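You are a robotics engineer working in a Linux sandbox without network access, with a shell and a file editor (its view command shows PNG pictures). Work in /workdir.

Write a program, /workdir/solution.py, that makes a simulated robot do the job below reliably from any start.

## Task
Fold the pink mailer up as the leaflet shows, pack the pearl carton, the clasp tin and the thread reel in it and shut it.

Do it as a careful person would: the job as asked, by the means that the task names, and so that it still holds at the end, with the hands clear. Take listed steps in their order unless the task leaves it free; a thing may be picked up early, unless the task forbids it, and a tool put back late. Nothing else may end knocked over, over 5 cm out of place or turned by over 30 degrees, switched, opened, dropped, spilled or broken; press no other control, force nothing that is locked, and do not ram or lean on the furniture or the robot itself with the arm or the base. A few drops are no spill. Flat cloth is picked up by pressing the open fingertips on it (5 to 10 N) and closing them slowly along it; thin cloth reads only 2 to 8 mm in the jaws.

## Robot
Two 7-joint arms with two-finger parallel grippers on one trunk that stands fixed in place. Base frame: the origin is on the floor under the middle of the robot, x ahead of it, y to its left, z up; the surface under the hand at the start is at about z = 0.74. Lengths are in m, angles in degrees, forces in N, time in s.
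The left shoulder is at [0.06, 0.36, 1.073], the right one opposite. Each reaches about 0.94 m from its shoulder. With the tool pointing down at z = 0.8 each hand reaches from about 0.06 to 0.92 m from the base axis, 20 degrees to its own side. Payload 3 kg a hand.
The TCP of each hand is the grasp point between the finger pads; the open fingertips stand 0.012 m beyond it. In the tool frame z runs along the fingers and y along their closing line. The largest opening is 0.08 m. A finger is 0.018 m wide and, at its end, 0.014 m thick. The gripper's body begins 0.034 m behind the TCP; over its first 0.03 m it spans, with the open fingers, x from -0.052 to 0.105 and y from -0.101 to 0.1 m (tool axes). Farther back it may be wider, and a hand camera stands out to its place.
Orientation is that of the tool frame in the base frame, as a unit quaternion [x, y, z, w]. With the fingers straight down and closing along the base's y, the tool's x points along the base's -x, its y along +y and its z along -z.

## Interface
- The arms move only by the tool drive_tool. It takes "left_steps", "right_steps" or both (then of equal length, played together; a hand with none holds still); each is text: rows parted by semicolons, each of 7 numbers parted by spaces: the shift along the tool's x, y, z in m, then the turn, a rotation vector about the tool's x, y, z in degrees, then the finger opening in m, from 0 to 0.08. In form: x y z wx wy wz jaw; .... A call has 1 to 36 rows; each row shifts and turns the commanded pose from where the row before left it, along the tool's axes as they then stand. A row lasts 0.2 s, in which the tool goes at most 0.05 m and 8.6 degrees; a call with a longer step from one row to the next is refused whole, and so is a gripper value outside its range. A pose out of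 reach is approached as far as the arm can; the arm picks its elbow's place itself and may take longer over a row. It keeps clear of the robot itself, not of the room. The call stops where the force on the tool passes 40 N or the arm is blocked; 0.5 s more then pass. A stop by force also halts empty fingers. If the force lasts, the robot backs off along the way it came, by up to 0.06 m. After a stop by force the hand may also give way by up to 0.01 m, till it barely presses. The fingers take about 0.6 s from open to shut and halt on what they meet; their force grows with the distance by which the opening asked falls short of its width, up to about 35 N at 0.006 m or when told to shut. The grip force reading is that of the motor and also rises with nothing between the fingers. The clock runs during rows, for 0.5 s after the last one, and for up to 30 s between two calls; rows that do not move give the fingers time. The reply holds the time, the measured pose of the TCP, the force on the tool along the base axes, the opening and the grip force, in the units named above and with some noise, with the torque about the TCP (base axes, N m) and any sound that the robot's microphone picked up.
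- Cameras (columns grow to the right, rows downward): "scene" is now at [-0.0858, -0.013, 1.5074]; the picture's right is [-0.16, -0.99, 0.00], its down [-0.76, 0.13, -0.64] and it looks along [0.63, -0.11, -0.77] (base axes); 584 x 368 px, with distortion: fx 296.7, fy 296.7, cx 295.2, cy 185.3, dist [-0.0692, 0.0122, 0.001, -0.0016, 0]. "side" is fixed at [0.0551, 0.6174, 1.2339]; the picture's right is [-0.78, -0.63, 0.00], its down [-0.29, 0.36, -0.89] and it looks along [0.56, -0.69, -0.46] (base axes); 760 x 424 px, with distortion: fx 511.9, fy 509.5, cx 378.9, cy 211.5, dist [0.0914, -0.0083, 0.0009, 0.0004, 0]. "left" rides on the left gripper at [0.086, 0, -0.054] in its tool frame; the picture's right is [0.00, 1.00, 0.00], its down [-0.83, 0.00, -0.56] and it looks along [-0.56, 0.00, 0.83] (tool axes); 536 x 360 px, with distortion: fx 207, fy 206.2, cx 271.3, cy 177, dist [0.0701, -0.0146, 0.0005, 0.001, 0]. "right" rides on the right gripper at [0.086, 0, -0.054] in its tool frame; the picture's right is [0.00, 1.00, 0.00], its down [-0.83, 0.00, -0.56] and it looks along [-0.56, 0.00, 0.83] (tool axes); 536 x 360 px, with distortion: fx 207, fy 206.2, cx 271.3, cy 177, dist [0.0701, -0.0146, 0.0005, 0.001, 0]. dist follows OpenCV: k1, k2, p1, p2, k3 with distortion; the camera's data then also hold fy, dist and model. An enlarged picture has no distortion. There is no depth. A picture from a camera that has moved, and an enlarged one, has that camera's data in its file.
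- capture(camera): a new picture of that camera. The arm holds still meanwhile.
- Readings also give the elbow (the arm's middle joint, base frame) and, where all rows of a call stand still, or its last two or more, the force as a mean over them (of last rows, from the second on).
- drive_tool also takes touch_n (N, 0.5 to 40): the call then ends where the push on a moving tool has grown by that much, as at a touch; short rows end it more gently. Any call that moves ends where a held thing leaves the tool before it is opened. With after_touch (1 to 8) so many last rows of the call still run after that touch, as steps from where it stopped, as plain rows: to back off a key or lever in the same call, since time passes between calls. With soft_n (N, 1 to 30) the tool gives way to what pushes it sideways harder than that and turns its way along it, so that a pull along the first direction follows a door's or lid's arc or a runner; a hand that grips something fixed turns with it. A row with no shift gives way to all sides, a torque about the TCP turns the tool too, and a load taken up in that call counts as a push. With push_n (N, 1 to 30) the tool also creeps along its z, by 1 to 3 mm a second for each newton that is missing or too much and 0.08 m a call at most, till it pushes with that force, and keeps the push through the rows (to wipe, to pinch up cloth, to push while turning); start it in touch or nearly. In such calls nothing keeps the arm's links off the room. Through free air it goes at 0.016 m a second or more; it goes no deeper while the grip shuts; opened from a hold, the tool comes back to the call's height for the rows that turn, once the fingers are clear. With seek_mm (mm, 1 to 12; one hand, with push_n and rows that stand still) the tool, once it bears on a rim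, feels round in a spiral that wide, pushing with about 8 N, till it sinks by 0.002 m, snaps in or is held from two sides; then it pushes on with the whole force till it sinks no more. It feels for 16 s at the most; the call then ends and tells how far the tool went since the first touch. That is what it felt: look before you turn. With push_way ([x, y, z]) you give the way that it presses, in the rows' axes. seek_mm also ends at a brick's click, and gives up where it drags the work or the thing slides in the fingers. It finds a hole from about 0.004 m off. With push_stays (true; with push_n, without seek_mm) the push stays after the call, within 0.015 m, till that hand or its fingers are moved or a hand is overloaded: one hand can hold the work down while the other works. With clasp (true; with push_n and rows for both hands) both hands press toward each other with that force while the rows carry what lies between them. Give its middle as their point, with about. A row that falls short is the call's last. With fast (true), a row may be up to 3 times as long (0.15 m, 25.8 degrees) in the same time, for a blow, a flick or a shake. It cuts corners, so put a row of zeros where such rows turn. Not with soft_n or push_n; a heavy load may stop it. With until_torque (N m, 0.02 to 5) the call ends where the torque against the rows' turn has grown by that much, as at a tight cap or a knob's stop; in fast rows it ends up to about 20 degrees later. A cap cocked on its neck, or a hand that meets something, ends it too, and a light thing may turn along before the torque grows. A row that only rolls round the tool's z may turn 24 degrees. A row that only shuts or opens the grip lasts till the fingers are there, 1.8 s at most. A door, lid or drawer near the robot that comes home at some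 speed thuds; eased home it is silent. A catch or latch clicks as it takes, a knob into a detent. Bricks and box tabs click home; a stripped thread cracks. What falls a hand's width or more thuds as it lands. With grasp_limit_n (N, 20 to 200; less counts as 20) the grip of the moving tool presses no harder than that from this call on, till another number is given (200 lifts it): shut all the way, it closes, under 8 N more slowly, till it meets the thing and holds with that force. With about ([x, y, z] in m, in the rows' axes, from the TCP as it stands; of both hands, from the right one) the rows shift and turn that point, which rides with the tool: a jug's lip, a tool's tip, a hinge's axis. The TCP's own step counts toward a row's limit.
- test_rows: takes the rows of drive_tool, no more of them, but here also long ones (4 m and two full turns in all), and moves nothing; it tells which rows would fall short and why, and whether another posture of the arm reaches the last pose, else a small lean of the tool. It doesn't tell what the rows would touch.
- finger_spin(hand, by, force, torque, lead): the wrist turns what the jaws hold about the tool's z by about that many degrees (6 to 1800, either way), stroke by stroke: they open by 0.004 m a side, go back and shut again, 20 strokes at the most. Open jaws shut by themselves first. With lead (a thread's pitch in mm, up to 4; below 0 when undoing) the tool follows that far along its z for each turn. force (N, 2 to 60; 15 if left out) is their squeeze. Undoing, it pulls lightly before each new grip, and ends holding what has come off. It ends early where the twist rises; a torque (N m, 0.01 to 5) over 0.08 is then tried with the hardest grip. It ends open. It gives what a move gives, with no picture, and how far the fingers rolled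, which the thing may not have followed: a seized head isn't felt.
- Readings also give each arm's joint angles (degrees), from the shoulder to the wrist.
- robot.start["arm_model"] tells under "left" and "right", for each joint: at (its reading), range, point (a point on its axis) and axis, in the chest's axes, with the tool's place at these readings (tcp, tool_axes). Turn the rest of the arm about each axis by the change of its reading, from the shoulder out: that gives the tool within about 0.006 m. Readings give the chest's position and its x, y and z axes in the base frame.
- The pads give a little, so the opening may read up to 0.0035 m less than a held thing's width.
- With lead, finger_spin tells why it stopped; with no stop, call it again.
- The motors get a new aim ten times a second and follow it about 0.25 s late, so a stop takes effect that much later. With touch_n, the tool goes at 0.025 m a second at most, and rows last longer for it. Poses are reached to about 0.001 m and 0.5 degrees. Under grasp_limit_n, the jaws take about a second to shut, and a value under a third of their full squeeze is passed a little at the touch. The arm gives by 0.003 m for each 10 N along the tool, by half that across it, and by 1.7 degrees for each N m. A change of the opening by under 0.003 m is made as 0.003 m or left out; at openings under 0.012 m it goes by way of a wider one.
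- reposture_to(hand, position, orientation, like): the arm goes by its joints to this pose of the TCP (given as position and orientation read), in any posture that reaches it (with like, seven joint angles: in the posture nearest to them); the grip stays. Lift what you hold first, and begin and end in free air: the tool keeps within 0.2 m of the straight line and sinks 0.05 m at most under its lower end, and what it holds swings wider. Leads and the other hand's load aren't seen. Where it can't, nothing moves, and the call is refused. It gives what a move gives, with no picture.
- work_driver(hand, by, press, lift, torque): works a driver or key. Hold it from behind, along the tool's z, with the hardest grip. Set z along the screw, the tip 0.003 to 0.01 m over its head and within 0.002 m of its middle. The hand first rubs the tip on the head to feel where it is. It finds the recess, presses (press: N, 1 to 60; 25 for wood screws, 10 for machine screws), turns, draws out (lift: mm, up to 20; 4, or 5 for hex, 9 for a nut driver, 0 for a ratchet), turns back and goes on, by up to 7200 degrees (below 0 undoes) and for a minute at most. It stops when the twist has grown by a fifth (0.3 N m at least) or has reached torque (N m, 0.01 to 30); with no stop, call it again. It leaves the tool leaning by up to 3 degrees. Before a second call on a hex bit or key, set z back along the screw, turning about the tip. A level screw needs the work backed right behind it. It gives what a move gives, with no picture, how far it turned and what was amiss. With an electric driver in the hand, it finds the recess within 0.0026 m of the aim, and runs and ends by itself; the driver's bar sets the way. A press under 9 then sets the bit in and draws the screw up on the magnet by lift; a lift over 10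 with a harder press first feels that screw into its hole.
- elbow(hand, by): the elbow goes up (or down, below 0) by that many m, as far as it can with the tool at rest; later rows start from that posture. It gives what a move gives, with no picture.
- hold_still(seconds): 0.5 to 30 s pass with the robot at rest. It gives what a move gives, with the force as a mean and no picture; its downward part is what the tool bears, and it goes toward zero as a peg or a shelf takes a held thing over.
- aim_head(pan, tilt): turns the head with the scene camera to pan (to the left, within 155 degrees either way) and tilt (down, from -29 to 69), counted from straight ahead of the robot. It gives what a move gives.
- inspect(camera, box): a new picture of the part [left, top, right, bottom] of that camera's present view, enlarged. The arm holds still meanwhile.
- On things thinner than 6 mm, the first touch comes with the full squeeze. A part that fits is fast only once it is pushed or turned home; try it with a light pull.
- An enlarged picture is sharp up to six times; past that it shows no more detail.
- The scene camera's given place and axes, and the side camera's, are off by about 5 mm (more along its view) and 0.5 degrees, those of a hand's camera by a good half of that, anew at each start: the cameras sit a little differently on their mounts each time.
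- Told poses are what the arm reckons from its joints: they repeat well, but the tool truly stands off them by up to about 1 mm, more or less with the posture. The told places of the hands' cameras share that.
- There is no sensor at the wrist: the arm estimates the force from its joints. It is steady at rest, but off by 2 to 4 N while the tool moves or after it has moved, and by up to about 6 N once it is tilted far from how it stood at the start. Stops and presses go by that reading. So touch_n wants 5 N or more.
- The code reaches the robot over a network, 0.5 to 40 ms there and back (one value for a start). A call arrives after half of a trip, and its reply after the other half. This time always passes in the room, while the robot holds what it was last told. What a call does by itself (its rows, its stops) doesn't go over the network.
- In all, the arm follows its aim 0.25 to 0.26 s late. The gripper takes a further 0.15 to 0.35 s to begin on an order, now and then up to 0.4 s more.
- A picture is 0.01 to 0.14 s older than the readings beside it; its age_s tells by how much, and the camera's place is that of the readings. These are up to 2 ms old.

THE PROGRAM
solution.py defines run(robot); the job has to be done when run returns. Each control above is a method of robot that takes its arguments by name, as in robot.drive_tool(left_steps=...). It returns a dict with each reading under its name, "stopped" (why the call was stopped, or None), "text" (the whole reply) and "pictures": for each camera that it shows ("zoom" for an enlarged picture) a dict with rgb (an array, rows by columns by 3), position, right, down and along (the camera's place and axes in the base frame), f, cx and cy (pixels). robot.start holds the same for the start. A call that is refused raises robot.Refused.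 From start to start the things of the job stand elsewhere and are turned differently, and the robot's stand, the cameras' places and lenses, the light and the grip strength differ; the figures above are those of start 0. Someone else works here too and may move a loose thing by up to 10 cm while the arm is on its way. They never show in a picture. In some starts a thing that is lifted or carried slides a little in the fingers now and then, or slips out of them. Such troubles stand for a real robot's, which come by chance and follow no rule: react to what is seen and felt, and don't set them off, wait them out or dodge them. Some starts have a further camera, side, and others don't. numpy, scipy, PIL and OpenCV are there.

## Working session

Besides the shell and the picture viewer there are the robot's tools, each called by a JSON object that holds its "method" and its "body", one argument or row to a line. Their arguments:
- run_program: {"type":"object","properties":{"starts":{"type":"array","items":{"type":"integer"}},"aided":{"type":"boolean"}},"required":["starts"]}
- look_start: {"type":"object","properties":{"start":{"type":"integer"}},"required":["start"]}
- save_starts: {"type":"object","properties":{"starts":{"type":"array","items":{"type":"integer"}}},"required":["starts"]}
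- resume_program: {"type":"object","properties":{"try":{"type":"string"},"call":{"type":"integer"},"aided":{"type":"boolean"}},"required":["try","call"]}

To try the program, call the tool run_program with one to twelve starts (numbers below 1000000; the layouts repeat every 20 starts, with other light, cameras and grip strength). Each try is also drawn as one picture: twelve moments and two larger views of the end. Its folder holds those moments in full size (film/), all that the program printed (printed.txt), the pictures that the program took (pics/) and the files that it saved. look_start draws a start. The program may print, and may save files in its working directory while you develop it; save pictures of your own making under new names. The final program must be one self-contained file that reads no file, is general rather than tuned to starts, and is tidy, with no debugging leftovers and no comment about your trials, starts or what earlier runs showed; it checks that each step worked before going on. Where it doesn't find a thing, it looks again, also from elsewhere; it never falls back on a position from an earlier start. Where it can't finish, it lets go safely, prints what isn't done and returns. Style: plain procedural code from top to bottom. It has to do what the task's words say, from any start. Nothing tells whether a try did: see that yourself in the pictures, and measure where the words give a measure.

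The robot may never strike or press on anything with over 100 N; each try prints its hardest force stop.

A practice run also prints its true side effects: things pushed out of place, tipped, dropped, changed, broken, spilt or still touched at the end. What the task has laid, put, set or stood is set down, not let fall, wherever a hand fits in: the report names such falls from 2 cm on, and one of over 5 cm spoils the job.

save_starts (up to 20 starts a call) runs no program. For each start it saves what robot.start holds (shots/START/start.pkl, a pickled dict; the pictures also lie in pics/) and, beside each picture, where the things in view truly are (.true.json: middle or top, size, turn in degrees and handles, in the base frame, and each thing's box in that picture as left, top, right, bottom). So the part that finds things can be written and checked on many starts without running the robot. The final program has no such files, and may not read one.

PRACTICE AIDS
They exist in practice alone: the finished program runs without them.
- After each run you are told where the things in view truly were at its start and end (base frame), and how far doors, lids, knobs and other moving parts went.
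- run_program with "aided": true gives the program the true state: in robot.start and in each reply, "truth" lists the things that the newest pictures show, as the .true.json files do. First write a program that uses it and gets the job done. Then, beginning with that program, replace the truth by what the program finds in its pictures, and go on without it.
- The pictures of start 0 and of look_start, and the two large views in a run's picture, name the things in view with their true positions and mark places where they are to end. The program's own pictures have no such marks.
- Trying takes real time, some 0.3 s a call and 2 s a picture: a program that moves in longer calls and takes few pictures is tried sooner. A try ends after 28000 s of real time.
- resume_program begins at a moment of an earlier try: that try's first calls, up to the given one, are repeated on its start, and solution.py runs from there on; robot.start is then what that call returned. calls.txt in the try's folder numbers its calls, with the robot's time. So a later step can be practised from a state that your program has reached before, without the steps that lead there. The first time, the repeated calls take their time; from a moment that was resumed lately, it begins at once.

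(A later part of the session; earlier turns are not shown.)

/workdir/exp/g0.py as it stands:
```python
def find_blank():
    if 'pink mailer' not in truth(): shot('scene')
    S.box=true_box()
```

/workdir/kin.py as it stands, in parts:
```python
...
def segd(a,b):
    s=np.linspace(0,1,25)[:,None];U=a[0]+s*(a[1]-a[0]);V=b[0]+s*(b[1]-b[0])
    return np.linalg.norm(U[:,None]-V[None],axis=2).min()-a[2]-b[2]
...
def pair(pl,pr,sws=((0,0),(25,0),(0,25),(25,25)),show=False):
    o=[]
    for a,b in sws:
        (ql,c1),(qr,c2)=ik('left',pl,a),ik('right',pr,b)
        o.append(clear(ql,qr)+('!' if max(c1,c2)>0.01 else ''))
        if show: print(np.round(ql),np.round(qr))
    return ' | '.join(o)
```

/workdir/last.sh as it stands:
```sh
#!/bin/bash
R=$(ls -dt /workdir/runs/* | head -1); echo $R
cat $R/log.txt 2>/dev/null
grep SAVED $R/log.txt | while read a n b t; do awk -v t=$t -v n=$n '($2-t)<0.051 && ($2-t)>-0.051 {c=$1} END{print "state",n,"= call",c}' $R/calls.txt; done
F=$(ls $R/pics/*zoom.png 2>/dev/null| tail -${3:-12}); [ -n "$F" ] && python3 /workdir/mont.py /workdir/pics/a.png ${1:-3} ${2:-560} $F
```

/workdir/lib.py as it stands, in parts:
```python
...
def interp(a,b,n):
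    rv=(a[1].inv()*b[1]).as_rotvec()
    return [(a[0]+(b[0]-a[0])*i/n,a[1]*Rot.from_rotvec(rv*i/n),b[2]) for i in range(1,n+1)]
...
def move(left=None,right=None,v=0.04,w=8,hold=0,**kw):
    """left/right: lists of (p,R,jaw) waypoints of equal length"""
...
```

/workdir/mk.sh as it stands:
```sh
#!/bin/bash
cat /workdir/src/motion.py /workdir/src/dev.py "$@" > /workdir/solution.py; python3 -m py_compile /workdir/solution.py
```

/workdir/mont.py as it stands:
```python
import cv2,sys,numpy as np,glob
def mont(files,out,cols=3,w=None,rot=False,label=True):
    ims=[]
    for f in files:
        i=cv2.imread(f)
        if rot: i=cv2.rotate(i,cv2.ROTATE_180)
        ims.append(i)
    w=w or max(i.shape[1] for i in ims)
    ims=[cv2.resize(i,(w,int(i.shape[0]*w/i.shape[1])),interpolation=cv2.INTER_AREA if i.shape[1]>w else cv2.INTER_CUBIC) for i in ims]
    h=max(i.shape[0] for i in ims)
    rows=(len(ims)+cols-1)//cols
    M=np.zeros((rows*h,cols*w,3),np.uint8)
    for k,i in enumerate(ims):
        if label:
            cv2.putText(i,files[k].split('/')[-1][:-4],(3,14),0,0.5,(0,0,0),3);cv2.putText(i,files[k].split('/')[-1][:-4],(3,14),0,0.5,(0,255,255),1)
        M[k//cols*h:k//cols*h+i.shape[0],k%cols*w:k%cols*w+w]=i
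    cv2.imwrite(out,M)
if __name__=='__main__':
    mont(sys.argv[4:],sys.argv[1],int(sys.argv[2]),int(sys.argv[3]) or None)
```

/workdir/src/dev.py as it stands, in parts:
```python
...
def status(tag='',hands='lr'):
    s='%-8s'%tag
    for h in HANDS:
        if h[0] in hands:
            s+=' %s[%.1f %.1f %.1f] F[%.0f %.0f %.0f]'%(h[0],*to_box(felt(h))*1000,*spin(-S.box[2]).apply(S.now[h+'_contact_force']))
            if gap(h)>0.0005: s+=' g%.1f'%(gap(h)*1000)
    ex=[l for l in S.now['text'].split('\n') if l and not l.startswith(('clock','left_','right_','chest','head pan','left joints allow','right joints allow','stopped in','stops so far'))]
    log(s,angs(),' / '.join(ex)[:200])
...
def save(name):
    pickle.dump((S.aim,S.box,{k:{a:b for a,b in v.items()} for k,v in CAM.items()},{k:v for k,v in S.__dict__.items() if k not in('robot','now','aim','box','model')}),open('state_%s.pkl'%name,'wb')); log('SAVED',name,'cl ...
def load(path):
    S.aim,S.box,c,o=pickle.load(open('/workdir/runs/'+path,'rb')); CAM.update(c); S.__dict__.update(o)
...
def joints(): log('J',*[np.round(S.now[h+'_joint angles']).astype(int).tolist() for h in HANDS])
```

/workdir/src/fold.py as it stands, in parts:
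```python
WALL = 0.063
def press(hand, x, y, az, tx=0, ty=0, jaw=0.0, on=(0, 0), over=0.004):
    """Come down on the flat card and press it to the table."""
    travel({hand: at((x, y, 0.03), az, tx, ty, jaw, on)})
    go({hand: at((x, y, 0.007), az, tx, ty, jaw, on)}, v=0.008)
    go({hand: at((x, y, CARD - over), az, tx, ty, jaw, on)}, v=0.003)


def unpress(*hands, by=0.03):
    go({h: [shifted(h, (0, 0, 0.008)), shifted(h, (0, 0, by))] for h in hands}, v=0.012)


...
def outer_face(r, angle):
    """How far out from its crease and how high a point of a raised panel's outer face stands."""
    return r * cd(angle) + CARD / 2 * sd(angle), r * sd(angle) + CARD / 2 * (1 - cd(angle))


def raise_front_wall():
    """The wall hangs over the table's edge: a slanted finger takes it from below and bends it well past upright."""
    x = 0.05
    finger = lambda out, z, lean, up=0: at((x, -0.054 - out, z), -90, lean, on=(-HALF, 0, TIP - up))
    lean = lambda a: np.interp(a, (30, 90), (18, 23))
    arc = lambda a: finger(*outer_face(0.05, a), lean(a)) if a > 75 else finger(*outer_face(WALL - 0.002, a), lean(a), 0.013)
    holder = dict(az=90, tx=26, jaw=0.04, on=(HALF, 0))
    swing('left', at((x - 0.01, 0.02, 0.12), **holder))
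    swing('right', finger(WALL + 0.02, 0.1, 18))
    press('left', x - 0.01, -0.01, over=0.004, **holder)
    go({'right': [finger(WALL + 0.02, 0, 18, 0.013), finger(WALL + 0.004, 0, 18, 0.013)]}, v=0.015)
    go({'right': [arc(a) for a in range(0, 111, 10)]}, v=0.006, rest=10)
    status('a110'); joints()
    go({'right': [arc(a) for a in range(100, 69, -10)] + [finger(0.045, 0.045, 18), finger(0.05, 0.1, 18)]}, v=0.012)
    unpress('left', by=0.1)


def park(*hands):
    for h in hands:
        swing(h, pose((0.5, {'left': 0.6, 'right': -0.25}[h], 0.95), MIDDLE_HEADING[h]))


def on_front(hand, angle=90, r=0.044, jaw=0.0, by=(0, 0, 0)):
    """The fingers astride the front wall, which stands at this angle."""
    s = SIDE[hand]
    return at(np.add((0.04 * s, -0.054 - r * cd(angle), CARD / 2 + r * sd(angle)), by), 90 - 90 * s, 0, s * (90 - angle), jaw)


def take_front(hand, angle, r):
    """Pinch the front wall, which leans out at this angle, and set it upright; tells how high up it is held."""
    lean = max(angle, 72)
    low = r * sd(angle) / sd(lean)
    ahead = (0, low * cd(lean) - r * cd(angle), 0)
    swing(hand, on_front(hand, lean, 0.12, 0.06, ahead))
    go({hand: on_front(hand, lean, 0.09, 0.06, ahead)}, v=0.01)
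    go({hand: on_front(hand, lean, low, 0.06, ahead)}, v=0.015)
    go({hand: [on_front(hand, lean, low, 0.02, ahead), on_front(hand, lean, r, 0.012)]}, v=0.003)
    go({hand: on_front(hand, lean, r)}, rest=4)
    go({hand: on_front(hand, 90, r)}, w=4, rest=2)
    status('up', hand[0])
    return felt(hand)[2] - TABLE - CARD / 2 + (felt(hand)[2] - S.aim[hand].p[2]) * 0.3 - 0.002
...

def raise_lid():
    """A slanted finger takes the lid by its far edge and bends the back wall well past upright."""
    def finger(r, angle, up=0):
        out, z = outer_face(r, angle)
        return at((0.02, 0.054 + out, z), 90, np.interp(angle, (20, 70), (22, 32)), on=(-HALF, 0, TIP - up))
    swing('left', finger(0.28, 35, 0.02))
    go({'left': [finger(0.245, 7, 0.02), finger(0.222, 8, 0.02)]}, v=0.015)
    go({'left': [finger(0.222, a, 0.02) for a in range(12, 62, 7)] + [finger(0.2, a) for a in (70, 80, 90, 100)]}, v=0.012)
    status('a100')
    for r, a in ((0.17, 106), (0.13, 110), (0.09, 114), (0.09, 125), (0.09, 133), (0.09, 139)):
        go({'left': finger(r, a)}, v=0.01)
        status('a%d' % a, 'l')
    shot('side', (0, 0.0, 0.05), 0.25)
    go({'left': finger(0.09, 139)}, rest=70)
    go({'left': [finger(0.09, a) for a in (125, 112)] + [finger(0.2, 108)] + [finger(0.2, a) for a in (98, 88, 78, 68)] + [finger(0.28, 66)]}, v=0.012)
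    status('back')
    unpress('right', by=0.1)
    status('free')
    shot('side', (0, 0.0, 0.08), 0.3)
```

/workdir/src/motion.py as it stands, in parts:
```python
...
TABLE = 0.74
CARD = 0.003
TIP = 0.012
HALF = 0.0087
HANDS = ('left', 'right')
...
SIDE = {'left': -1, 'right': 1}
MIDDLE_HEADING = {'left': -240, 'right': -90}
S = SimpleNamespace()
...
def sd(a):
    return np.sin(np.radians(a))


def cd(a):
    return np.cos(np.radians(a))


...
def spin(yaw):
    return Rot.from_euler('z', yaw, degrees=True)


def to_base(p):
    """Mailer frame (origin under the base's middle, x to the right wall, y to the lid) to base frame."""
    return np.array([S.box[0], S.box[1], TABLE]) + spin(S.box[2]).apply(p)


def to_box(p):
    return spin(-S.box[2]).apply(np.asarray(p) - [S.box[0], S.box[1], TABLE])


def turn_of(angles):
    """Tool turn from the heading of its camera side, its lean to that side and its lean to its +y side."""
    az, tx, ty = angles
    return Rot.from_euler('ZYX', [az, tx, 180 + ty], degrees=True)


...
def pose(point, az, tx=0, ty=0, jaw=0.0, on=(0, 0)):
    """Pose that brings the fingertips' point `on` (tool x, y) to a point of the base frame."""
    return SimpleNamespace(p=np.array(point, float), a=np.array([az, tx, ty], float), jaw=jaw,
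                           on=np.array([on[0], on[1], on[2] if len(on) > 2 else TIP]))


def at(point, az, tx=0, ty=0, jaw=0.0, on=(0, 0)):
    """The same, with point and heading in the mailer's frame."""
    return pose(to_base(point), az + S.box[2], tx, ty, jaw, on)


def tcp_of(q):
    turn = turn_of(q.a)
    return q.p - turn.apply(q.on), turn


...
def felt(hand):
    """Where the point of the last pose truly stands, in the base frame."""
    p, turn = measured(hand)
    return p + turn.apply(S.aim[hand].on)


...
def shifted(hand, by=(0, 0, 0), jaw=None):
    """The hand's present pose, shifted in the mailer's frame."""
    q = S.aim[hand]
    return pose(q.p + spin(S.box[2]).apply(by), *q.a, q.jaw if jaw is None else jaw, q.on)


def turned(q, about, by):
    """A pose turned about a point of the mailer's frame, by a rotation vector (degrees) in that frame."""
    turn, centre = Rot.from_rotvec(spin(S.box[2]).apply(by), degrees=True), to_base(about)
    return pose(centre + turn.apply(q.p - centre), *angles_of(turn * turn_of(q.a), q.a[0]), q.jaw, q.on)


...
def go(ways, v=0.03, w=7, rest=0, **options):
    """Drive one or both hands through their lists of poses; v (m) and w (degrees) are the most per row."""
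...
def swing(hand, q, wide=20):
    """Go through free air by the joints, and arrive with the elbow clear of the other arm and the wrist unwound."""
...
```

```bash
cd /workdir; python3 - <<'E'
s=open('src/fold.py').read()
a=s.index('def raise_front_wall'); b=s.index('def raise_lid')
new='''def raise_front_wall():
    """The wall hangs over the table's edge: a slanted finger takes it from below and bends it well past upright."""
    finger = lambda out, z, lean, up=0: at((0.04, -0.054 - out, z), -90, lean, -15, on=(-HALF, -0.012, TIP - up))
    lean = lambda a: np.interp(a, (30, 90), (18, 23))
    arc = lambda a: finger(*outer_face(0.05, a), lean(a)) if a > 75 else finger(*outer_face(WALL - 0.002, a), lean(a), 0.013)
    holder = dict(az=90, tx=26, jaw=0.04, on=(HALF, 0))
    swing('left', at((0.02, 0.02, 0.12), **holder), 35)
    swing('right', finger(WALL + 0.02, 0.1, 18))
    press('left', 0.02, -0.01, **holder)
    go({'right': [finger(WALL + 0.02, 0, 18, 0.013), finger(WALL + 0.004, 0, 18, 0.013)]}, v=0.015)
    go({'right': [arc(a) for a in range(0, 111, 10)]}, v=0.006, rest=10)
    status('a110'); joints()
    go({'right': [arc(a) for a in range(100, 69, -10)] + [finger(0.045, 0.045, 18), finger(0.05, 0.1, 18)]}, v=0.012)
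    unpress('left', by=0.1)


def park(*hands):
    for h in hands:
        swing(h, pose((0.5, {'left': 0.6, 'right': -0.25}[h], 0.95), MIDDLE_HEADING[h]))


def on_front(grip, angle=90, jaw=0.0, by=(0, 0, 0), r=None):
    """The fingers astride the front wall, which stands at this angle."""
    s = SIDE[grip.hand]
    q = turned(at((0.04 * s, -0.054, CARD / 2 + (r or grip.r)), 90 - 90 * s, grip.lean, 0, jaw), (0, -0.054, CARD / 2), (90 - angle, 0, 0))
    q.p += spin(S.box[2]).apply(by)
    return q


def take_front(hand, angle, r, lean=0):
    """Pinch the front wall, which leans out at this angle, and set it upright."""
    grip = SimpleNamespace(hand=hand, r=r, lean=lean)
    slant = max(angle, 72)
    low = r * sd(angle) / sd(slant)
    ahead = (0, low * cd(slant) - r * cd(angle), 0)
    swing(hand, on_front(grip, slant, 0.06, ahead, 0.12))
    go({hand: on_front(grip, slant, 0.06, ahead, 0.09)}, v=0.01)
    go({hand: on_front(grip, slant, 0.06, ahead, low)}, v=0.015)
    go({hand: [on_front(grip, slant, 0.02, ahead, low), on_front(grip, slant, 0.012)]}, v=0.003)
    go({hand: on_front(grip, slant)}, rest=4)
    go({hand: on_front(grip)}, w=4, rest=2)
    status('up', hand[0])
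    grip.r += 1.3 * (felt(hand)[2] - S.aim[hand].p[2]) - 0.002
    return grip


def leave_front(grip, angle=80):
    go({grip.hand: on_front(grip, angle)}, w=4)
    go({grip.hand: on_front(grip, angle, 0.05)}, rest=3)
    go({grip.hand: on_front(grip, angle, 0.05, r=0.09)})


def set_front_crease():
    """Card springs back, so the wall is held well past upright for a while."""
    for angle, r, most, rest in ((52, 0.028, 116, 10), (66, 0.046, 129, 70)):
        grip = take_front('right', angle, r)
        go({'right': on_front(grip, most)}, w=3, rest=rest)
        status('most', 'r')
        leave_front(grip)
        status('rest', 'r')


def slide_by_front(grip, box):
    """Take the mailer along by its front wall."""
    start = S.box.copy()
    way = []
    for f in np.linspace(0, 1, 6)[1:]:
        S.box = start + f * (np.array(box) - start)
        way.append(on_front(grip, 88, by=(0, 0, 0.002)))
    go({grip.hand: way + [on_front(grip, 88)]}, v=0.015)


def start_back_crease(grip):
    """With the back wall held flat, the base is tilted up; laid down again, it leaves the lid standing off the table."""
    def tilted(b, jaw=0):
        return on_front(grip, 88 + 0.15 * b, jaw, (0, 0.108 * (1 - cd(b)), 0.108 * sd(b)))
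    swing('left', at((-0.05, 0.1, 0.12), 90, 24, on=(HALF, 0)), 35)
    press('left', -0.05, 0.085, 90, 24, 0, 0.04, (HALF, 0))
    go({'right': [tilted(b) for b in range(0, 49, 8)]}, v=0.006, rest=15)
    status('tilt'); joints()
    go({'right': [tilted(b) for b in (40, 32, 24, 18)]}, v=0.008)
    go({'right': tilted(18, 0.04)}, rest=3)
    go({'right': shifted('right', (0, 0, 0.08))})
    unpress('left', by=0.14)
    status('free')
    swing('right', at((0.17, 0.0, 0.14), 0, 28, on=(HALF, 0)))
    go({'right': at((0.151, -0.003, 0.05), 0, 28, on=(HALF, 0))})
    go({'right': at((0.151, -0.003, 0.0), 0, 28, on=(HALF, 0))}, v=0.004)
    status('down')


'''
open('src/fold.py','w').write(s[:a]+new+s[b:])
E
cat > exp/g1.py <<'E'
def job():
    load('041_start0/state_placed.pkl'); joints()
    raise_front_wall(); park('left'); find_blank()
    set_front_crease()
    g=take_front('right',76,0.036,25)
    slide_by_front(g,(S.edge+0.075,0.21,-90)); status('slid'); S.grip=g; save('slid')
    start_back_crease(g); save('started')
    raise_lid(); save('lid')
E
./mk.sh src/place.py src/fold.py exp/g0.py exp/g1.py
```

```text
(no output)
```

{"method": "resume_program", "body": {
  "try": "041_start0",
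  "call": 10,
  "aided": true
}}

```text
start 0: the program ran to its end; ended at 186 s after 66 calls; force stops 0; side effects: none; picture: runs/055_start0/film.png
truly, at the start (base frame, m): pink mailer middle [0.509, 0.07, 0.741], turned -86.0 degrees; pearl carton middle [0.628, -0.228, 0.759], turned -80.0 degrees; pink mailer inside top [0.513, 0.07, 0.743], turned -86.0 degrees; clasp tin middle [0.549, -0.242, 0.758], turned -84.0 degrees; thread reel middle [0.469, -0.242, 0.758], turned -84.0 degrees; beige project board middle [0.549, -0.237, 0.745], turned -84.0 degrees; pink mailer right inner wall middle [0.522, -0.119, 0.741], turned to 0.0 degrees (shut 90.0, open 0.0); pink mailer back wall middle [0.595, 0.075, 0.741], turned to -0.0 degrees (shut 90.0, open 0.0); pink mailer left back ear middle [0.586, 0.184, 0.741], turned to 0.0 degrees (shut 90.0, open 0.0); pink mailer right wall top middle [0.52, -0.085, 0.741], turned to 0.0 degrees (shut 90.0, open 0.0); pink mailer left lid wing middle [0.672, 0.181, 0.741], turned to 0.0 degrees (shut 90.0, open 0.0); pink mailer left outer wall middle [0.501, 0.189, 0.741], turned to -0.0 degrees (shut 90.0, open 0.0); pink mailer lid middle [0.678, 0.081, 0.741], turned to -0.0 degrees (shut 90.0, open 0.0); teal t-shirt middle [0.706, -0.462, 0.776], its own corners (two of the hem, then the upper outer ends) [[0.71, -0.541, 0.745], [0.702, -0.469, 0.745], [0.804, -0.412, 0.745], [0.629, -0.516, 0.745]], the middle of its top edge [0.729, -0.378, 0.749], 20% lying open; pink mailer left wall top middle [0.499, 0.224, 0.741], turned to 0.0 degrees (shut 90.0, open 0.0); pink mailer right front ear middle [0.433, -0.045, 0.741], turned to -0.0 degrees (shut 90.0, open 0.0)
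truly, at the end (base frame, m): pink mailer middle [0.366, 0.211, 0.742], turned -88.0 degrees; pearl carton middle [0.628, -0.228, 0.759], turned -80.0 degrees; pink mailer inside top [0.37, 0.211, 0.743], turned -88.0 degrees; clasp tin middle [0.549, -0.242, 0.758], turned -84.0 degrees; thread reel middle [0.469, -0.242, 0.758], turned -84.0 degrees; pink mailer right lid wing middle [0.447, 0.114, 0.855], turned to -6.9 degrees (shut 90.0, open 0.0); pink mailer right front ear middle [0.307, 0.101, 0.77], turned to 0.0 degrees (shut 90.0, open 0.0); pink mailer right back ear middle [0.43, 0.104, 0.771], turned to -1.3 degrees (shut 90.0, open 0.0); pink mailer right wall top middle [0.371, 0.056, 0.742], turned to 0.6 degrees (shut 90.0, open 0.0); pink mailer right outer wall middle [0.37, 0.091, 0.742], turned to -0.0 degrees (shut 90.0, open 0.0); pink mailer right inner wall middle [0.372, 0.022, 0.742], turned to 0.0 degrees (shut 90.0, open 0.0); pink mailer tuck flap middle [0.455, 0.214, 0.934], turned to 1.2 degrees (shut 90.0, open 0.0); pink mailer lid middle [0.441, 0.214, 0.855], turned to 1.3 degrees (shut 90.0, open 0.0); pink mailer front wall middle [0.303, 0.209, 0.771], turned to 73.3 degrees (shut 90.0, open 0.0); pink mailer back wall middle [0.426, 0.213, 0.773], turned to 78.7 degrees (shut 90.0, open 0.0); pink mailer left lid wing middle [0.438, 0.314, 0.855], turned to 0.1 degrees (shut 90.0, open 0.0)
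truly, parts that move: pink mailer right inner wall turns from 90 (shut) to 0 (open) degrees: 0 at the start, 0 to 0 on the way, 0 at the end; pink mailer back wall turns from 90 (shut) to 0 (open) degrees: -0 at the start, -0 to 136.2 on the way, 78.7 at the end; pink mailer left back ear turns from 90 (shut) to 0 (open) degrees: 0 at the start, 0 to 0.1 on the way, 0.1 at the end; pink mailer right wall top turns from 90 (shut) to 0 (open) degrees: 0 at the start, 0 to 0.6 on the way, 0.6 at the end; pink mailer left lid wing turns from 90 (shut) to 0 (open) degrees: 0 at the start, 0 to 0.1 on the way, 0.1 at the end; pink mailer left outer wall turns from 90 (shut) to 0 (open) degrees: -0 at the start, -0 to 2.4 on the way, 0.9 at the end; pink mailer lid turns from 90 (shut) to 0 (open) degrees: -0 at the start, -0 to 10.1 on the way, 1.3 at the end; pink mailer left wall top turns from 90 (shut) to 0 (open) degrees: 0 at the start, 0 to 0 on the way, -0 at the end
```

```bash
cd /workdir; ./last.sh 2 640
```

```text
/workdir/runs/055_start0
J [-7, 14, 21, 145, 21, 34, -96] [22, 18, 23, 142, 31, 26, -76]
swing left [ -50.   34.   76.  139.  -23.   59. -132.] err [-0.3  0.1  0.2]
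swing right [ 99.  18. -32. 143. -44.   2. 110.] err [-0.1  0.2  0.2]
a110     l[20.4 -7.8 3.0] F[-3 2 13] g39.5 r[39.5 -39.8 50.0] F[-2 -3 3] FW=106 M(0 2 1 y0 t0) 
J [-32, 43, 53, 140, -36, 44, -126] [95, 34, -34, 137, -22, -10, 88]
swing left [-115.   17.   87.  134.  -23.   47.  -72.] err [-0.8  0.5  0.1]
swing right [ 26.  20.  41. 133. -55.  36.  19.] err [-0.1 -0.2 -0.1]
up       r[39.2 -53.4 32.6] F[1 -1 8] g2.9 FW=89 M(0 2 2 y0 t0) 
most     r[39.4 -40.4 29.5] F[-0 -2 4] g2.9 FW=116 M(1 1 2 y0 t0) 
rest     r[39.8 -69.3 89.9] F[0 -1 1] g50.2 FW=64 M(1 2 2 y0 t0) 
swing right [ 26.  20.  40. 132. -55.  36.  19.] err [ 0.1 -0.6 -0.1]
up       r[40.0 -54.3 49.6] F[-0 -1 6] g2.7 FW=89 M(0 1 2 y0 t0) 
most     r[39.7 -24.3 38.8] F[1 -0 4] g2.7 FW=129 M(0 0 1 y0 t0) 
rest     r[40.4 -68.1 90.5] F[-2 -2 1] g50.0 FW=76 M(0 1 2 y0 t0) 
swing right [  9.  25.  44. 135. -97.   9.  47.] err [0.9 0.2 0.3]
up       r[40.3 -54.5 38.2] F[-0 -1 1] g2.9 FW=90 M(0 1 2 y0 t0) 
slid     l[-389.8 129.7 209.9] F[-4 -1 -2] g39.5 r[39.7 -56.0 37.8] F[1 -1 6] g2.9 FW=88 M(0 0 2 y0 t0) 
SAVED slid clock 113.6
swing left [ -61.   34.   72.  134.  -29.   64. -146.] err [ 0.1 -0.5  0.3]
tilt     l[-50.1 86.1 3.2] F[-4 -2 12] g39.5 r[40.2 -16.0 116.7] F[2 -4 -1] g2.9 BW=46 FW=49 M(0 18 41 y0 t47) 
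J [-46, 44, 53, 134, -42, 52, -139] [-5, 48, 59, 124, -54, 21, 1]
free     l[-50.3 85.1 140.3] F[-5 -1 -1] g39.5 r[39.8 -48.8 149.7] F[-1 -0 1] g39.9 BW=17 FW=73 M(0 3 18 y0 t17) 
swing right [-22.  23.  68. 149.  -0.   3. -49.] err [ 0.2 -0.3  0.1]
down     l[-50.1 85.0 140.1] F[-2 0 -0] g39.5 r[151.0 -3.8 2.8] F[0 -3 9] BW=17 FW=73 M(0 0 2 y0 t0) 
SAVED started clock 141.6
swing left [  -8.   43.   28.   85.  -12.   80. -158.] err [ 0.5 -0.4 -0.3]
a100     l[19.9 20.9 198.7] F[-4 1 0] r[150.9 -3.0 2.7] F[-1 -1 8] BW=92 FW=73 L=10 M(-1 -3 2 y1 t0) TF=3 
a106     l[20.3 8.1 165.7] F[-4 -0 2] BW=101 FW=73 L=8 M(-1 -3 2 y1 t0) 
a110     l[19.8 11.2 124.9] F[-3 1 2] BW=106 FW=73 L=7 M(-1 -3 2 y1 t0) 
a114     l[19.9 18.5 85.1] F[-6 -1 2] BW=112 FW=73 L=4 M(-1 -3 2 y1 t0) 
a125     l[19.7 4.0 77.1] F[-3 2 2] BW=122 FW=73 L=4 M(-1 -3 2 y2 t0) 
a133     l[20.1 -5.4 70.0] F[-4 1 3] BW=130 FW=73 L=4 M(-1 -3 2 y2 t0) RLW=-12 
a139     l[20.1 -12.4 63.7] F[-3 2 2] BW=136 FW=73 L=4 M(-1 -4 2 y2 t0) RLW=-18 
back     l[19.7 170.1 257.4] F[-4 0 -2] r[150.8 -3.1 2.7] F[-1 -1 8] BW=79 FW=73 M(-1 -4 2 y2 t0) RLW=-7 
free     l[20.0 170.5 257.4] F[-3 0 0] r[151.1 -3.1 100.1] F[-0 -0 0] BW=79 FW=73 M(-1 -4 2 y2 t0) RLW=-7 
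SAVED lid clock 186.0
state slid = call 49
state started = call 61
state lid = call 76
```

View /workdir/pics/a.png

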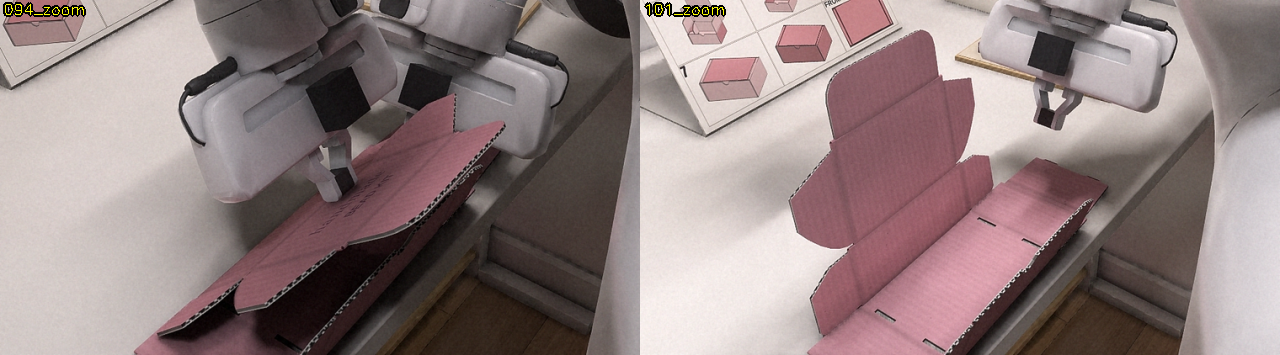

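```bash
cd /workdir; cat > src/card.py <<'E'

def mirrored(half):
    return half + [(-x, y) for x, y in reversed(half)]


def blank_panels():
    """The blank: for each panel its parent, a point and the axis of its crease, and its outline when flat."""
    panels = {'base': (None, None, None, mirrored([(0.088, -0.054), (0.088, 0.054)])),
              'front': ('base', (0, -0.054), (-1, 0), mirrored([(0.0848, -0.054), (0.0848, -0.117), (0.011, -0.117), (0.006, -0.107)])),
              'back': ('base', (0, 0.054), (1, 0), mirrored([(0.0848, 0.054), (0.0848, 0.117)])),
              'lid': ('back', (0, 0.117), (1, 0), mirrored([(0.077, 0.117), (0.077, 0.2216)])),
              'tuck': ('lid', (0, 0.2216), (1, 0), mirrored([(0.072, 0.2216), (0.072, 0.26), (0.066, 0.273), (0.054, 0.278)]))}
    for side, s in SIDE.items():
        def add(name, parent, outline):
            panels[side + ' ' + name] = (parent, (s * outline[0][0], 0), (0, -s), [(s * x, y) for x, y in outline])
        add('outer', 'base', [(0.088, -0.054), (0.1512, -0.054), (0.1512, 0.054), (0.088, 0.054)])
        add('top', side + ' outer', [(0.1512, -0.051), (0.1582, -0.051), (0.1582, 0.051), (0.1512, 0.051)])
        add('inner', side + ' top', [(0.1582, -0.05), (0.2175, -0.05), (0.2175, 0.05), (0.1582, 0.05)])
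        add('wing', 'lid', [(0.077, 0.12), (0.1305, 0.163), (0.1305, 0.195), (0.077, 0.218)])
        for wall, k in (('front', -1), ('back', 1)):
            add(wall + ' ear', wall, [(0.0848, 0.058 * k), (0.1345, 0.058 * k), (0.1345, 0.099 * k), (0.11, 0.115 * k), (0.0848, 0.115 * k)])
    return panels


PANELS = blank_panels()


def folded(name, points, angles):
    """Where points of a panel (flat x, y and maybe the way out of its outer face) stand when the creases are at these angles."""
    points = np.atleast_2d(np.array(points, float))
    points = np.c_[points[:, :2], -points[:, 2] if points.shape[1] > 2 else np.zeros(len(points))]
    while name != 'base':
        parent, crease, axis, _ = PANELS[name]
        turn = Rot.from_rotvec(np.multiply([*axis, 0], angles.get(name, 0)), degrees=True)
        points, name = turn.apply(points - [*crease, 0]) + [*crease, 0], parent
    return points + [0, 0, CARD / 2]
E
cat > geo.py <<'E'
exec(open('/workdir/kin.py').read()); exec(open('/workdir/src/card.py').read())
from matplotlib.path import Path
def _pts(poly):
    P=np.array(poly); lo,hi=P.min(0),P.max(0)
    g=np.stack(np.meshgrid(np.arange(lo[0],hi[0],.004),np.arange(lo[1],hi[1],.004)),-1).reshape(-1,2); g=g[Path(P).contains_points(g)]
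    e=[a+(b-a)*t for a,b in zip(P,np.roll(P,-1,0)) for t in np.linspace(0,1,int(np.linalg.norm(b-a)/.0015)+2)]
    return np.r_[g,e]
PTS={n:_pts(p[3]) for n,p in PANELS.items()}
def boxes(jaw):
    g=jaw/2; B={}
    for s,n in ((1,'+'),(-1,'-')):
        for nm,h0,h1,t,w in (('tip',0,.02,.012,.0087),('mid',.02,.027,.016,.009),('mid2',.027,.034,.021,.0095),('kn',.034,.046,.026,.0105)):
            B[nm+n]=((-w,min(s*g,s*(g+t)),TIP-h1),(w,max(s*g,s*(g+t)),TIP-h0))
    B['body']=((-.022,-.101,TIP-.06),(.022,.101,TIP-.046)); B['body2']=((-.031,-.101,TIP-.125),(.031,.101,TIP-.06))
    B['block']=((-.052,-.022,TIP-.1),(0,.022,TIP-.062)); B['cam']=((.03,-.025,TIP-.1),(.105,.025,TIP-.058)); B['wrist']=((-.045,-.045,TIP-.3),(.045,.045,TIP-.11))
    return B
def near(q,angles,lim=0.004,move=None):
    p,turn=tcp_of(q); out=[]
    B=boxes(q.jaw)
    for n,P in PTS.items():
        W=folded(n,P,angles)
        if move: W=move(W)
        L=turn.inv().apply(to_base(W)-p)
        best={}
        for b,(lo,hi) in B.items():
            d=np.maximum(np.array(lo)-L,L-np.array(hi)); sdf=(np.linalg.norm(np.maximum(d,0),axis=1)+np.minimum(d.max(1),0)).min()-CARD/2
            k=b.rstrip('2+-').replace('mid2','mid')
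            if sdf<lim: best[k]=min(best.get(k,1),sdf)
        if best: out.append(''.join(w[0] for w in n.split()).upper()+(':' if len(n.split())>1 else n[1]+':')+','.join('%s%.0f'%(k,v*1000) for k,v in best.items()))
    zl=min((p+turn.apply([[x,y,z] for x in (lo[0],hi[0]) for y in (lo[1],hi[1]) for z in (lo[2],hi[2])]))[:,2].min() for b,(lo,hi) in B.items() if b[:3] not in('tip','mid','kn+','kn-'))-TABLE
    return ' '.join(out)+' z%.0f'%(zl*1000)
def corner(q,n):
    """same pose with `on` = tip corner that stands furthest along -n (mailer frame)"""
    d=turn_of(q.a).inv().apply(spin(S.box[2]).apply(n)); q.on=np.array([-np.sign(d[0])*HALF,-np.sign(d[1])*(0.012+q.jaw/2),TIP]); return q
E
python3 -c "import matplotlib; print(matplotlib.__version__)"
cat > /tmp/t.py <<'E'
exec(open('/workdir/geo.py').read())
S.box=np.array([0.49,0.2,-90.])
def ear(k,e,az,lean,rho,z,A):
    n='right '+('front' if k<0 else 'back')+' ear'; A=dict(A); A[n]=e
    a,b=folded(n,[(0.0848+rho,k*(0.054+z),0.0015),(0.0848+rho,k*(0.054+z),1)],A)
    return corner(at(a,az,lean),b-a),A
def H(): return at((-0.04,-0.054,0.046),180,25)
A={'front':88,'back':79}
for e,az in ((0,-10),(30,-10),(60,-20),(90,-25),(110,-25),(135,-25)):
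    q,B=ear(-1,e,az,40,0.036,0.04,A); print('F',e,near(q,B),pair(H(),q,((20,20),)))
A['right front ear']=78
for e,az in ((0,0),(30,0),(60,-10),(90,-25),(110,-35),(135,-40)):
    q,B=ear(1,e,az,40,0.036,0.04,A); print('B',e,near(q,B),pair(H(),q,((20,20),)))
E
python3 /tmp/t.py
```

```text
Traceback (most recent call last):
  File "<string>", line 1, in <module>
    import matplotlib; print(matplotlib.__version__)
    ^^^^^^^^^^^^^^^^^
ModuleNotFoundError: No module named 'matplotlib'
Traceback (most recent call last):
  File "/tmp/t.py", line 1, in <module>
    exec(open('/workdir/geo.py').read())
    ~~~~^^^^^^^^^^^^^^^^^^^^^^^^^^^^^^^^
  File "<string>", line 2, in <module>
ModuleNotFoundError: No module named 'matplotlib'
```

```bash
cd /workdir; sed -i '/matplotlib/d; s/g=g\[Path(P).contains_points(g)\]/g=g[[cv2.pointPolygonTest((P*1000).astype(np.float32),tuple(map(float,u*1000)),False)>0 for u in g]]/' geo.py; python3 /tmp/t.py
```

```text
F 0 RFE:tip0 z13 149 fing-fing
F 30 RFE:tip0 z13 144 fing-fing
F 60 RFE:tip0 z14 129 fing-fing
F 90 RFE:tip0 z14 115 block-hand
F 110 RFE:tip0 z14 105 block-hand
F 135 Fr:mid4,kn-1 RFE:tip0,mid-2,kn-2 z14 95 block-hand
B 0 RW:block-3 RBE:tip-2 z12 181 hand-fing
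B 30 RW:block-4 RBE:tip0 z15 171 w6-w6
B 60 RW:body2 RBE:tip-0 z18 146 block-hand
B 90 RW:body1 RBE:tip-0 z19 109 block-hand
B 110 Fr:body-2 RW:body1 RFE:body-1 RBE:tip-0 z19 83 block-hand
B 135 Fr:body-4 RW:body-5 RFE:body2,cam-1 RBE:tip0 z17 50 block-hand
```

```bash
cd /workdir; cat >> geo.py <<'E'
def cloud(angles,move=None):
    C={n:folded(n,P,angles) for n,P in PTS.items()}
    return {n:to_base(move(W) if move else W) for n,W in C.items()}
def margin(q,C,touch=(),skip=()):
    p,turn=tcp_of(q); B=boxes(q.jaw); names=[n for n in C if n not in skip]
    L=turn.inv().apply(np.concatenate([C[n] for n in names])-p); T=np.concatenate([np.full(len(C[n]),n in touch) for n in names]); m=1
    for b,(lo,hi) in B.items():
        d=np.maximum(np.array(lo)-L,L-np.array(hi)); s=np.linalg.norm(np.maximum(d,0),axis=1)+np.minimum(d.max(1),0)-CARD/2
        m=min(m,(s+T*(0.1 if b[:3]=='tip' else 0.005 if b[:2] in('mi','kn') else 0)).min())
    zl=min((p+turn.apply([[x,y,z] for x in (lo[0],hi[0]) for y in (lo[1],hi[1]) for z in (lo[2],hi[2])]))[:,2].min() for b,(lo,hi) in B.items() if b[:3] not in('tip','mid','kn+','kn-'))-TABLE
    return min(m,zl-0.008)
def hands(a,b):
    def c(q):
        t,turn=tcp_of(q);x,y,z=turn.as_matrix().T
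        return [(t-.25*z,t-.12*z,.048),(t-.065*z-.073*y,t-.065*z+.073*y,.031),(t-.065*z+.088*x,t-.1*z+.04*x,.02),(t-.07*z-.033*x,t-.075*z-.033*x,.02),(t,t-.04*z,.015)]
    return min(segd(u,v) for u in c(a) for v in c(b))
E
cat > /tmp/t.py <<'E'
exec(open('/workdir/geo.py').read())
from scipy.optimize import differential_evolution as de
S.box=np.array([0.49,0.2,-90.])
def ear(k,e,az,lean,ty,rho,z,A):
    n='right '+('front' if k<0 else 'back')+' ear'; A=dict(A); A[n]=e
    a,b=folded(n,[(0.0848+rho,k*(0.054+z),0.0015),(0.0848+rho,k*(0.054+z),1)],A)
    return corner(at(a,az,lean,ty),b-a),A,n
H=at((-0.04,-0.054,0.046),180,25)
def opt(a):
    k,e,A=a
    _,B,n=ear(k,e,0,0,0,0,0,A); C=cloud(B); C={m:W for m,W in C.items() if not m.startswith('left') and m!='tuck'}
    def f(x):
        q=ear(k,e,*x,A)[0]; return -min(margin(q,C,(n,)),hands(H,q)-0.04,0.012)+abs(x[2])*2e-5
    r=de(f,[(-90,60),(0,55),(-30,30),(0.032,0.04),(0.025,0.044)],maxiter=18,popsize=8,polish=False,seed=1)
    q,B,n=ear(k,e,*r.x,A); return (k,e,'m%.0f'%(-r.fun*1000),np.round(r.x*[1,1,1,1000,1000]).astype(int).tolist(),near(q,B))
from multiprocessing import Pool
A={'front':88,'back':79}
J=[(-1,e,dict(A,**{'right back ear':78})) for e in (0,90,135)]+[(1,e,A) for e in (0,45,90,115,135)]+[(1,e,dict(A,**{'right front ear':78})) for e in (115,135)]
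with Pool(8) as p:
    for r in p.map(opt,J): print(*r)
E
nproc; time OMP_NUM_THREADS=1 python3 /tmp/t.py
```

```text
2
-1 0 m12 [-18, 23, 0, 34, 43] RFE:tip0 z54
-1 90 m12 [-37, 34, -3, 36, 43] RFE:tip1 z30
-1 135 m10 [-46, 31, -27, 33, 43] RFE:tip0 z27
1 0 m11 [9, 33, 29, 40, 43] RBE:tip-4 z19
1 45 m12 [-59, 40, 0, 37, 43] RBE:tip-2 z30
1 90 m12 [-55, 22, 0, 38, 39] RBE:tip1 z59
1 115 m11 [-90, 12, -26, 39, 41] RBE:tip1 z34
1 135 m3 [-90, 13, -21, 37, 43] RW:block4 RBE:tip1 z44
1 115 m12 [-90, 12, -24, 38, 36] RBE:tip1 z33
1 135 m9 [-64, 34, -29, 32, 41] RBE:tip0 z19
real	0m10.662s
user	0m18.845s
sys	0m0.151s
```

```bash
cd /workdir; cat > src/ears.py <<'E'

def other(hand):
    return HANDS[hand == 'left']


def sided(hand, point, az, tx=0, ty=0, jaw=0.0, on=(0, 0)):
    """A pose that is given for the right hand at the right side; mirrored for the left hand."""
    s = SIDE[hand]
    return at((s * point[0], point[1], point[2]), 90 + s * (az - 90), tx, s * ty, jaw, (on[0], s * on[1], *on[2:]))


def touching(hand, panel, spot, angles, az, tx=0, ty=0, jaw=0.0, clear=0.0):
    """The fingertips' foremost corner on a spot of a panel's outer face (given for the right side)."""
    point, beyond = folded(panel, [(*spot, CARD / 2 + clear), (*spot, 1)], angles)
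    out = turn_of((az, tx, ty)).inv().apply(beyond - point)
    return sided(hand, point, az, tx, ty, jaw, (-np.sign(out[0]) * HALF, -np.sign(out[1]) * (0.012 + jaw / 2)))


def fold_ear(hand, wall):
    """A slanted finger pushes the ear round, well past its place, and waits for the crease to set."""
    k = {'front': -1, 'back': 1}[wall]
    ear = 'right %s ear' % wall
    slants = {'front': ((-20, -25, -35, -42), (28, 28, 30, 30), (0, 0, -5, -22)),
              'back': ((0, -30, -55, -65), (33, 33, 28, 28), (15, 5, -8, -24))}[wall]

    def finger(angle, clear=0.0):
        slant = [np.interp(angle, (0, 45, 90, 135), row) for row in slants]
        return touching(hand, ear, (0.1215, k * 0.094), {'front': 88, 'back': 78, ear: angle}, *slant, clear=clear)

    def outside(q, out, up):
        return pose(q.p + spin(S.box[2]).apply((SIDE[hand] * out, 0, up)), *q.a, 0, q.on)

    most = {'front': 138, 'back': 143}[wall]
    swing(hand, outside(finger(0, 0.012), 0.07, 0.08))
    go({hand: [outside(finger(0, 0.012), 0.04, 0.01), finger(0, 0.012)]}, v=0.02)
    go({hand: [finger(a) for a in range(0, 91, 15)]}, v=0.008)
    status('e90')
    go({hand: [finger(a) for a in np.linspace(100, most, 5)]}, v=0.006, rest=40)
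    status('most'); shot('side',(0,0,0.05),0.22)
    go({hand: [finger(a) for a in (125, 110, 90, 75)] + [outside(finger(70), 0.03, 0.01), outside(finger(70), 0.09, 0.09)]}, v=0.015)
    status('rest', '')
E
cat > exp/g2.py <<'E'
def job():
    load('055_start0/state_lid.pkl')
    go({'left': shifted('left',(-0.2,0,0))}, v=0.045); park('left'); find_blank()
    g=take_front('right',73,0.044,25)
    slide_by_front(g,(0.49,0.2,-90)); status('slid'); S.grip=g; save('slid')
    fold_ear('left','front'); fold_ear('left','back'); 
    leave_front(g); go({'right': shifted('right',(0.15,0,0.05))}); 
    g=take_front('left',75,0.044,25); S.grip=g
    fold_ear('right','front'); fold_ear('right','back'); save('ears'); shot('side',(0,0,0.05),0.22)
E
sed -i 's#cat /workdir/src/motion.py#cat /workdir/src/motion.py /workdir/src/card.py#' mk.sh
cat > /tmp/t.py <<'E'
exec(open('/workdir/geo.py').read()); exec(open('/workdir/src/ears.py').read())
S.box=np.array([0.49,0.2,-90.])
A={'front':88,'back':78}
def status(*a):pass
shot=status
def chk(h,q):
    H=at((-0.04*SIDE[h],-0.054,0.046),90+90*SIDE[h],25)
    print(h[0],np.round(to_box(q.p)*1000),near(q,A,0.002),pair(*((H,q) if h=='right' else (q,H)),((20,20),)))
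def swing(h,q): chk(h,q)
def go(w,**k):
    for h,q in w.items(): chk(h,q[-1])
for h in HANDS:
  for w in ('front','back'): fold_ear(h,w)
E
python3 /tmp/t.py; ./mk.sh src/place.py src/fold.py src/ears.py exp/g0.py exp/g2.py
```

```text
l [-192.  -69.  121.]  z119 212 fing-block
l [-122.  -69.   41.]  z39 141 block-block
l [-86. -19.  43.]  z33 96 hand-block
l [-59. -30.  42.] LBE:body-0 z29 66 hand-block
l [-189.  -21.  133.]  z126 205 hand-block
l [-191.   76.  118.]  z100 230 hand-block
l [-121.   76.   38.] LW:block-8 z20 167 hand-block
l [-86.  26.  48.]  z41 68 hand-block
l [-56.  40.  45.] LFE:cam-8 z34 35 hand-block
l [-189.   29.  138.]  z129 186 hand-block
r [191. -69. 121.]  z119 194 w6-hand
r [122. -69.  41.]  z39 141 block-block
r [ 86. -19.  43.]  z33 96 block-hand
r [ 59. -30.  42.] RBE:body-0 z29 66 block-hand
r [189. -21. 133.]  z126 187 w6-hand
r [192.  76. 118.]  z100 226 w6-w6
r [122.  76.  38.] RW:block-8 z20 167 block-hand
r [86. 26. 48.]  z41 68 block-hand
r [56. 40. 45.] RFE:cam-8 z34 35 block-hand
r [189.  29. 138.]  z129 182 w6-hand
```

```bash
cd /workdir; python3 - <<'E'
s=open('src/ears.py').read()
s=s.replace("(33, 33, 28, 28), (15, 5, -8, -24)","(37, 35, 28, 28), (10, 5, -8, -24)")
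s=s.replace("return touching(hand, ear, (0.1215, k * 0.094),","spot = np.interp(angle, (0, 60), (0.128, 0.1215)), k * 0.094\n        return touching(hand, ear, spot,")
open('src/ears.py','w').write(s)
E
./mk.sh src/place.py src/fold.py src/ears.py exp/g0.py exp/g2.py
```

```text
(no output)
```

{"method": "resume_program", "body": {
  "try": "055_start0",
  "call": 76,
  "aided": true
}}

```text
start 0: the program ran to its end; ended at 324 s after 48 calls; force stops 0; side effects: mailer front is still touched; picture: runs/056_start0/film.png
truly, at the start (base frame, m): pink mailer middle [0.509, 0.07, 0.741], turned -86.0 degrees; pearl carton middle [0.628, -0.228, 0.759], turned -80.0 degrees; pink mailer inside top [0.513, 0.07, 0.743], turned -86.0 degrees; clasp tin middle [0.549, -0.242, 0.758], turned -84.0 degrees; thread reel middle [0.469, -0.242, 0.758], turned -84.0 degrees; beige project board middle [0.549, -0.237, 0.745], turned -84.0 degrees; pink mailer right inner wall middle [0.522, -0.119, 0.741], turned to 0.0 degrees (shut 90.0, open 0.0); pink mailer back wall middle [0.595, 0.075, 0.741], turned to -0.0 degrees (shut 90.0, open 0.0); pink mailer left back ear middle [0.586, 0.184, 0.741], turned to 0.0 degrees (shut 90.0, open 0.0); pink mailer right wall top middle [0.52, -0.085, 0.741], turned to 0.0 degrees (shut 90.0, open 0.0); pink mailer left lid wing middle [0.672, 0.181, 0.741], turned to 0.0 degrees (shut 90.0, open 0.0); pink mailer left outer wall middle [0.501, 0.189, 0.741], turned to -0.0 degrees (shut 90.0, open 0.0); pink mailer lid middle [0.678, 0.081, 0.741], turned to -0.0 degrees (shut 90.0, open 0.0); teal t-shirt middle [0.706, -0.462, 0.776], its own corners (two of the hem, then the upper outer ends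) [[0.71, -0.541, 0.745], [0.702, -0.469, 0.745], [0.804, -0.412, 0.745], [0.629, -0.516, 0.745]], the middle of its top edge [0.729, -0.378, 0.749], 20% lying open; pink mailer left wall top middle [0.499, 0.224, 0.741], turned to 0.0 degrees (shut 90.0, open 0.0); pink mailer right front ear middle [0.433, -0.045, 0.741], turned to -0.0 degrees (shut 90.0, open 0.0)
truly, at the end (base frame, m): pink mailer middle [0.488, 0.202, 0.742], turned -90.0 degrees; pearl carton middle [0.628, -0.228, 0.759], turned -80.0 degrees; pink mailer inside top [0.492, 0.202, 0.743], turned -90.0 degrees; clasp tin middle [0.549, -0.242, 0.758], turned -84.0 degrees; thread reel middle [0.469, -0.242, 0.758], turned -84.0 degrees; pink mailer front wall middle [0.434, 0.201, 0.773], turned to 90.1 degrees (shut 90.0, open 0.0); pink mailer left front ear middle [0.457, 0.288, 0.772], turned to 84.8 degrees (shut 90.0, open 0.0); pink mailer left back ear middle [0.528, 0.291, 0.777], turned to 78.9 degrees (shut 90.0, open 0.0); pink mailer left outer wall middle [0.487, 0.322, 0.742], turned to 0.1 degrees (shut 90.0, open 0.0); pink mailer back wall middle [0.551, 0.202, 0.772], turned to 72.5 degrees (shut 90.0, open 0.0); pink mailer right lid wing middle [0.58, 0.102, 0.851], turned to -6.9 degrees (shut 90.0, open 0.0); pink mailer left wall top middle [0.487, 0.356, 0.742], turned to -0.0 degrees (shut 90.0, open 0.0); pink mailer right front ear middle [0.457, 0.113, 0.772], turned to 80.8 degrees (shut 90.0, open 0.0); pink mailer right inner wall middle [0.488, 0.012, 0.742], turned to 0.0 degrees (shut 90.0, open 0.0); pink mailer right back ear middle [0.55, 0.093, 0.771], turned to 3.4 degrees (shut 90.0, open 0.0); pink mailer right wall top middle [0.488, 0.047, 0.742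], turned to 0.6 degrees (shut 90.0, open 0.0)
truly, parts that move: pink mailer right inner wall turns from 90 (shut) to 0 (open) degrees: 0 at the start, 0 to 0 on the way, 0 at the end; pink mailer back wall turns from 90 (shut) to 0 (open) degrees: -0 at the start, -0 to 136.2 on the way, 72.5 at the end; pink mailer left back ear turns from 90 (shut) to 0 (open) degrees: 0 at the start, -1.3 to 135.1 on the way, 78.9 at the end; pink mailer right wall top turns from 90 (shut) to 0 (open) degrees: 0 at the start, 0 to 0.6 on the way, 0.6 at the end; pink mailer left lid wing turns from 90 (shut) to 0 (open) degrees: 0 at the start, 0 to 1.5 on the way, 1.3 at the end; pink mailer left outer wall turns from 90 (shut) to 0 (open) degrees: -0 at the start, -0 to 2.4 on the way, 0.1 at the end; pink mailer lid turns from 90 (shut) to 0 (open) degrees: -0 at the start, -0.7 to 10.1 on the way, -0.7 at the end; pink mailer left wall top turns from 90 (shut) to 0 (open) degrees: 0 at the start, 0 to 0 on the way, -0 at the end
```

```bash
cd /workdir; ./last.sh 3 500
```

```text
/workdir/runs/056_start0
swing left [-115.   17.   87.  134.  -23.   47.  -72.] err [-0.3  0.4 -0.2]
swing right [ 22.  26.  38. 129. -96.  12.  50.] err [-0.1  0.6  0.8]
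up       r[40.1 -54.4 45.4] F[-2 -1 0] g2.9 BW=76 FW=90 M(-1 0 2 y0 t0) RLW=-7 
slid     l[-400.0 10.1 210.0] F[-1 -1 -2] r[40.0 -55.4 45.5] F[1 -2 4] g2.9 BW=72 FW=88 M(-1 1 1 y0 t0) RLW=-7 
SAVED slid clock 204.3
swing left [  53.  -22.  -74.  166.   20.   21. -109.] err [-0.5  0.5  0.1]
e90      l[-86.2 -19.0 42.8] F[-4 -3 -1] r[40.7 -54.6 45.4] F[0 1 6] g2.9 BW=72 FW=88 LFE=91 M(1 3 2 y0 t0) 
most     l[-58.7 -30.0 41.9] F[-4 -3 -2] r[40.4 -55.3 45.7] F[0 -0 6] g2.9 BW=72 FW=88 LFE=144 M(0 1 1 y0 t0) 
rest     BW=72 FW=88 LFE=85 M(-1 1 2 y0 t0) 
swing left [ -70.   30.   56.  134.   26.   32. -128.] err [-0.1  0.   0. ]
e90      l[-86.2 26.2 48.7] F[-3 -0 -3] r[40.4 -55.6 45.7] F[1 -2 7] g2.9 BW=81 FW=88 LBE=91 LFE=85 M(-1 1 2 y0 t0) 
most     l[-56.5 39.4 45.6] F[-5 -2 -1] r[40.1 -55.5 45.6] F[1 -1 6] g2.9 BW=69 FW=88 LBE=135 LFE=85 M(-1 1 2 y0 t0) 
rest     BW=55 FW=88 LBE=79 LFE=85 M(-1 1 2 y0 t0) 
swing left [  94.  -25.  -75.  167.   65.   -5. -143.] err [-0.5 -0.2  0.4]
up       l[-40.3 -54.1 46.5] F[-2 -1 3] g2.9 BW=56 FW=90 LBE=79 LFE=85 M(-2 -2 2 y0 t0) 
swing right [-11.  20.  50. 152.  -6.  -8. -29.] err [-0.2 -0.   0.2]
e90      l[-40.7 -53.6 46.4] F[-4 -1 1] g2.9 r[86.7 -19.4 42.2] F[-1 -1 0] BW=57 FW=90 LBE=79 LFE=85 M(-3 -1 2 y1 t0) RFE=87 
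most     l[-40.2 -54.3 46.4] F[-4 -2 3] g2.9 r[58.8 -29.7 42.0] F[0 -2 -0] BW=57 FW=90 LBE=79 LFE=85 M(-2 -2 2 y0 t0) RFE=137 
rest     BW=57 FW=90 LBE=79 LFE=85 M(-1 -3 2 y0 t0) RFE=81 
swing right [-21.  41.  52. 129.   6.  -0. -76.] err [-0.   0.3  0.4]
e90      l[-40.1 -54.5 46.5] F[-1 -2 4] g2.9 r[85.9 26.9 48.8] F[-2 -1 0] BW=74 FW=90 LBE=79 LFE=85 M(-1 -3 2 y0 t0) RBE=3 RFE=81 RLW=-7 
most     l[-40.1 -54.6 46.5] F[-1 0 2] g2.9 r[56.5 39.3 45.8] F[-1 -3 1] BW=73 FW=90 LBE=79 LFE=85 M(-1 -3 2 y0 t0) RBE=3 RFE=81 RLW=-7 
rest     BW=72 FW=90 LBE=79 LFE=85 M(-1 -3 2 y0 t0) RBE=3 RFE=81 RLW=-7 
SAVED ears clock 324.1
state slid = call 85
state ears = call 124
```

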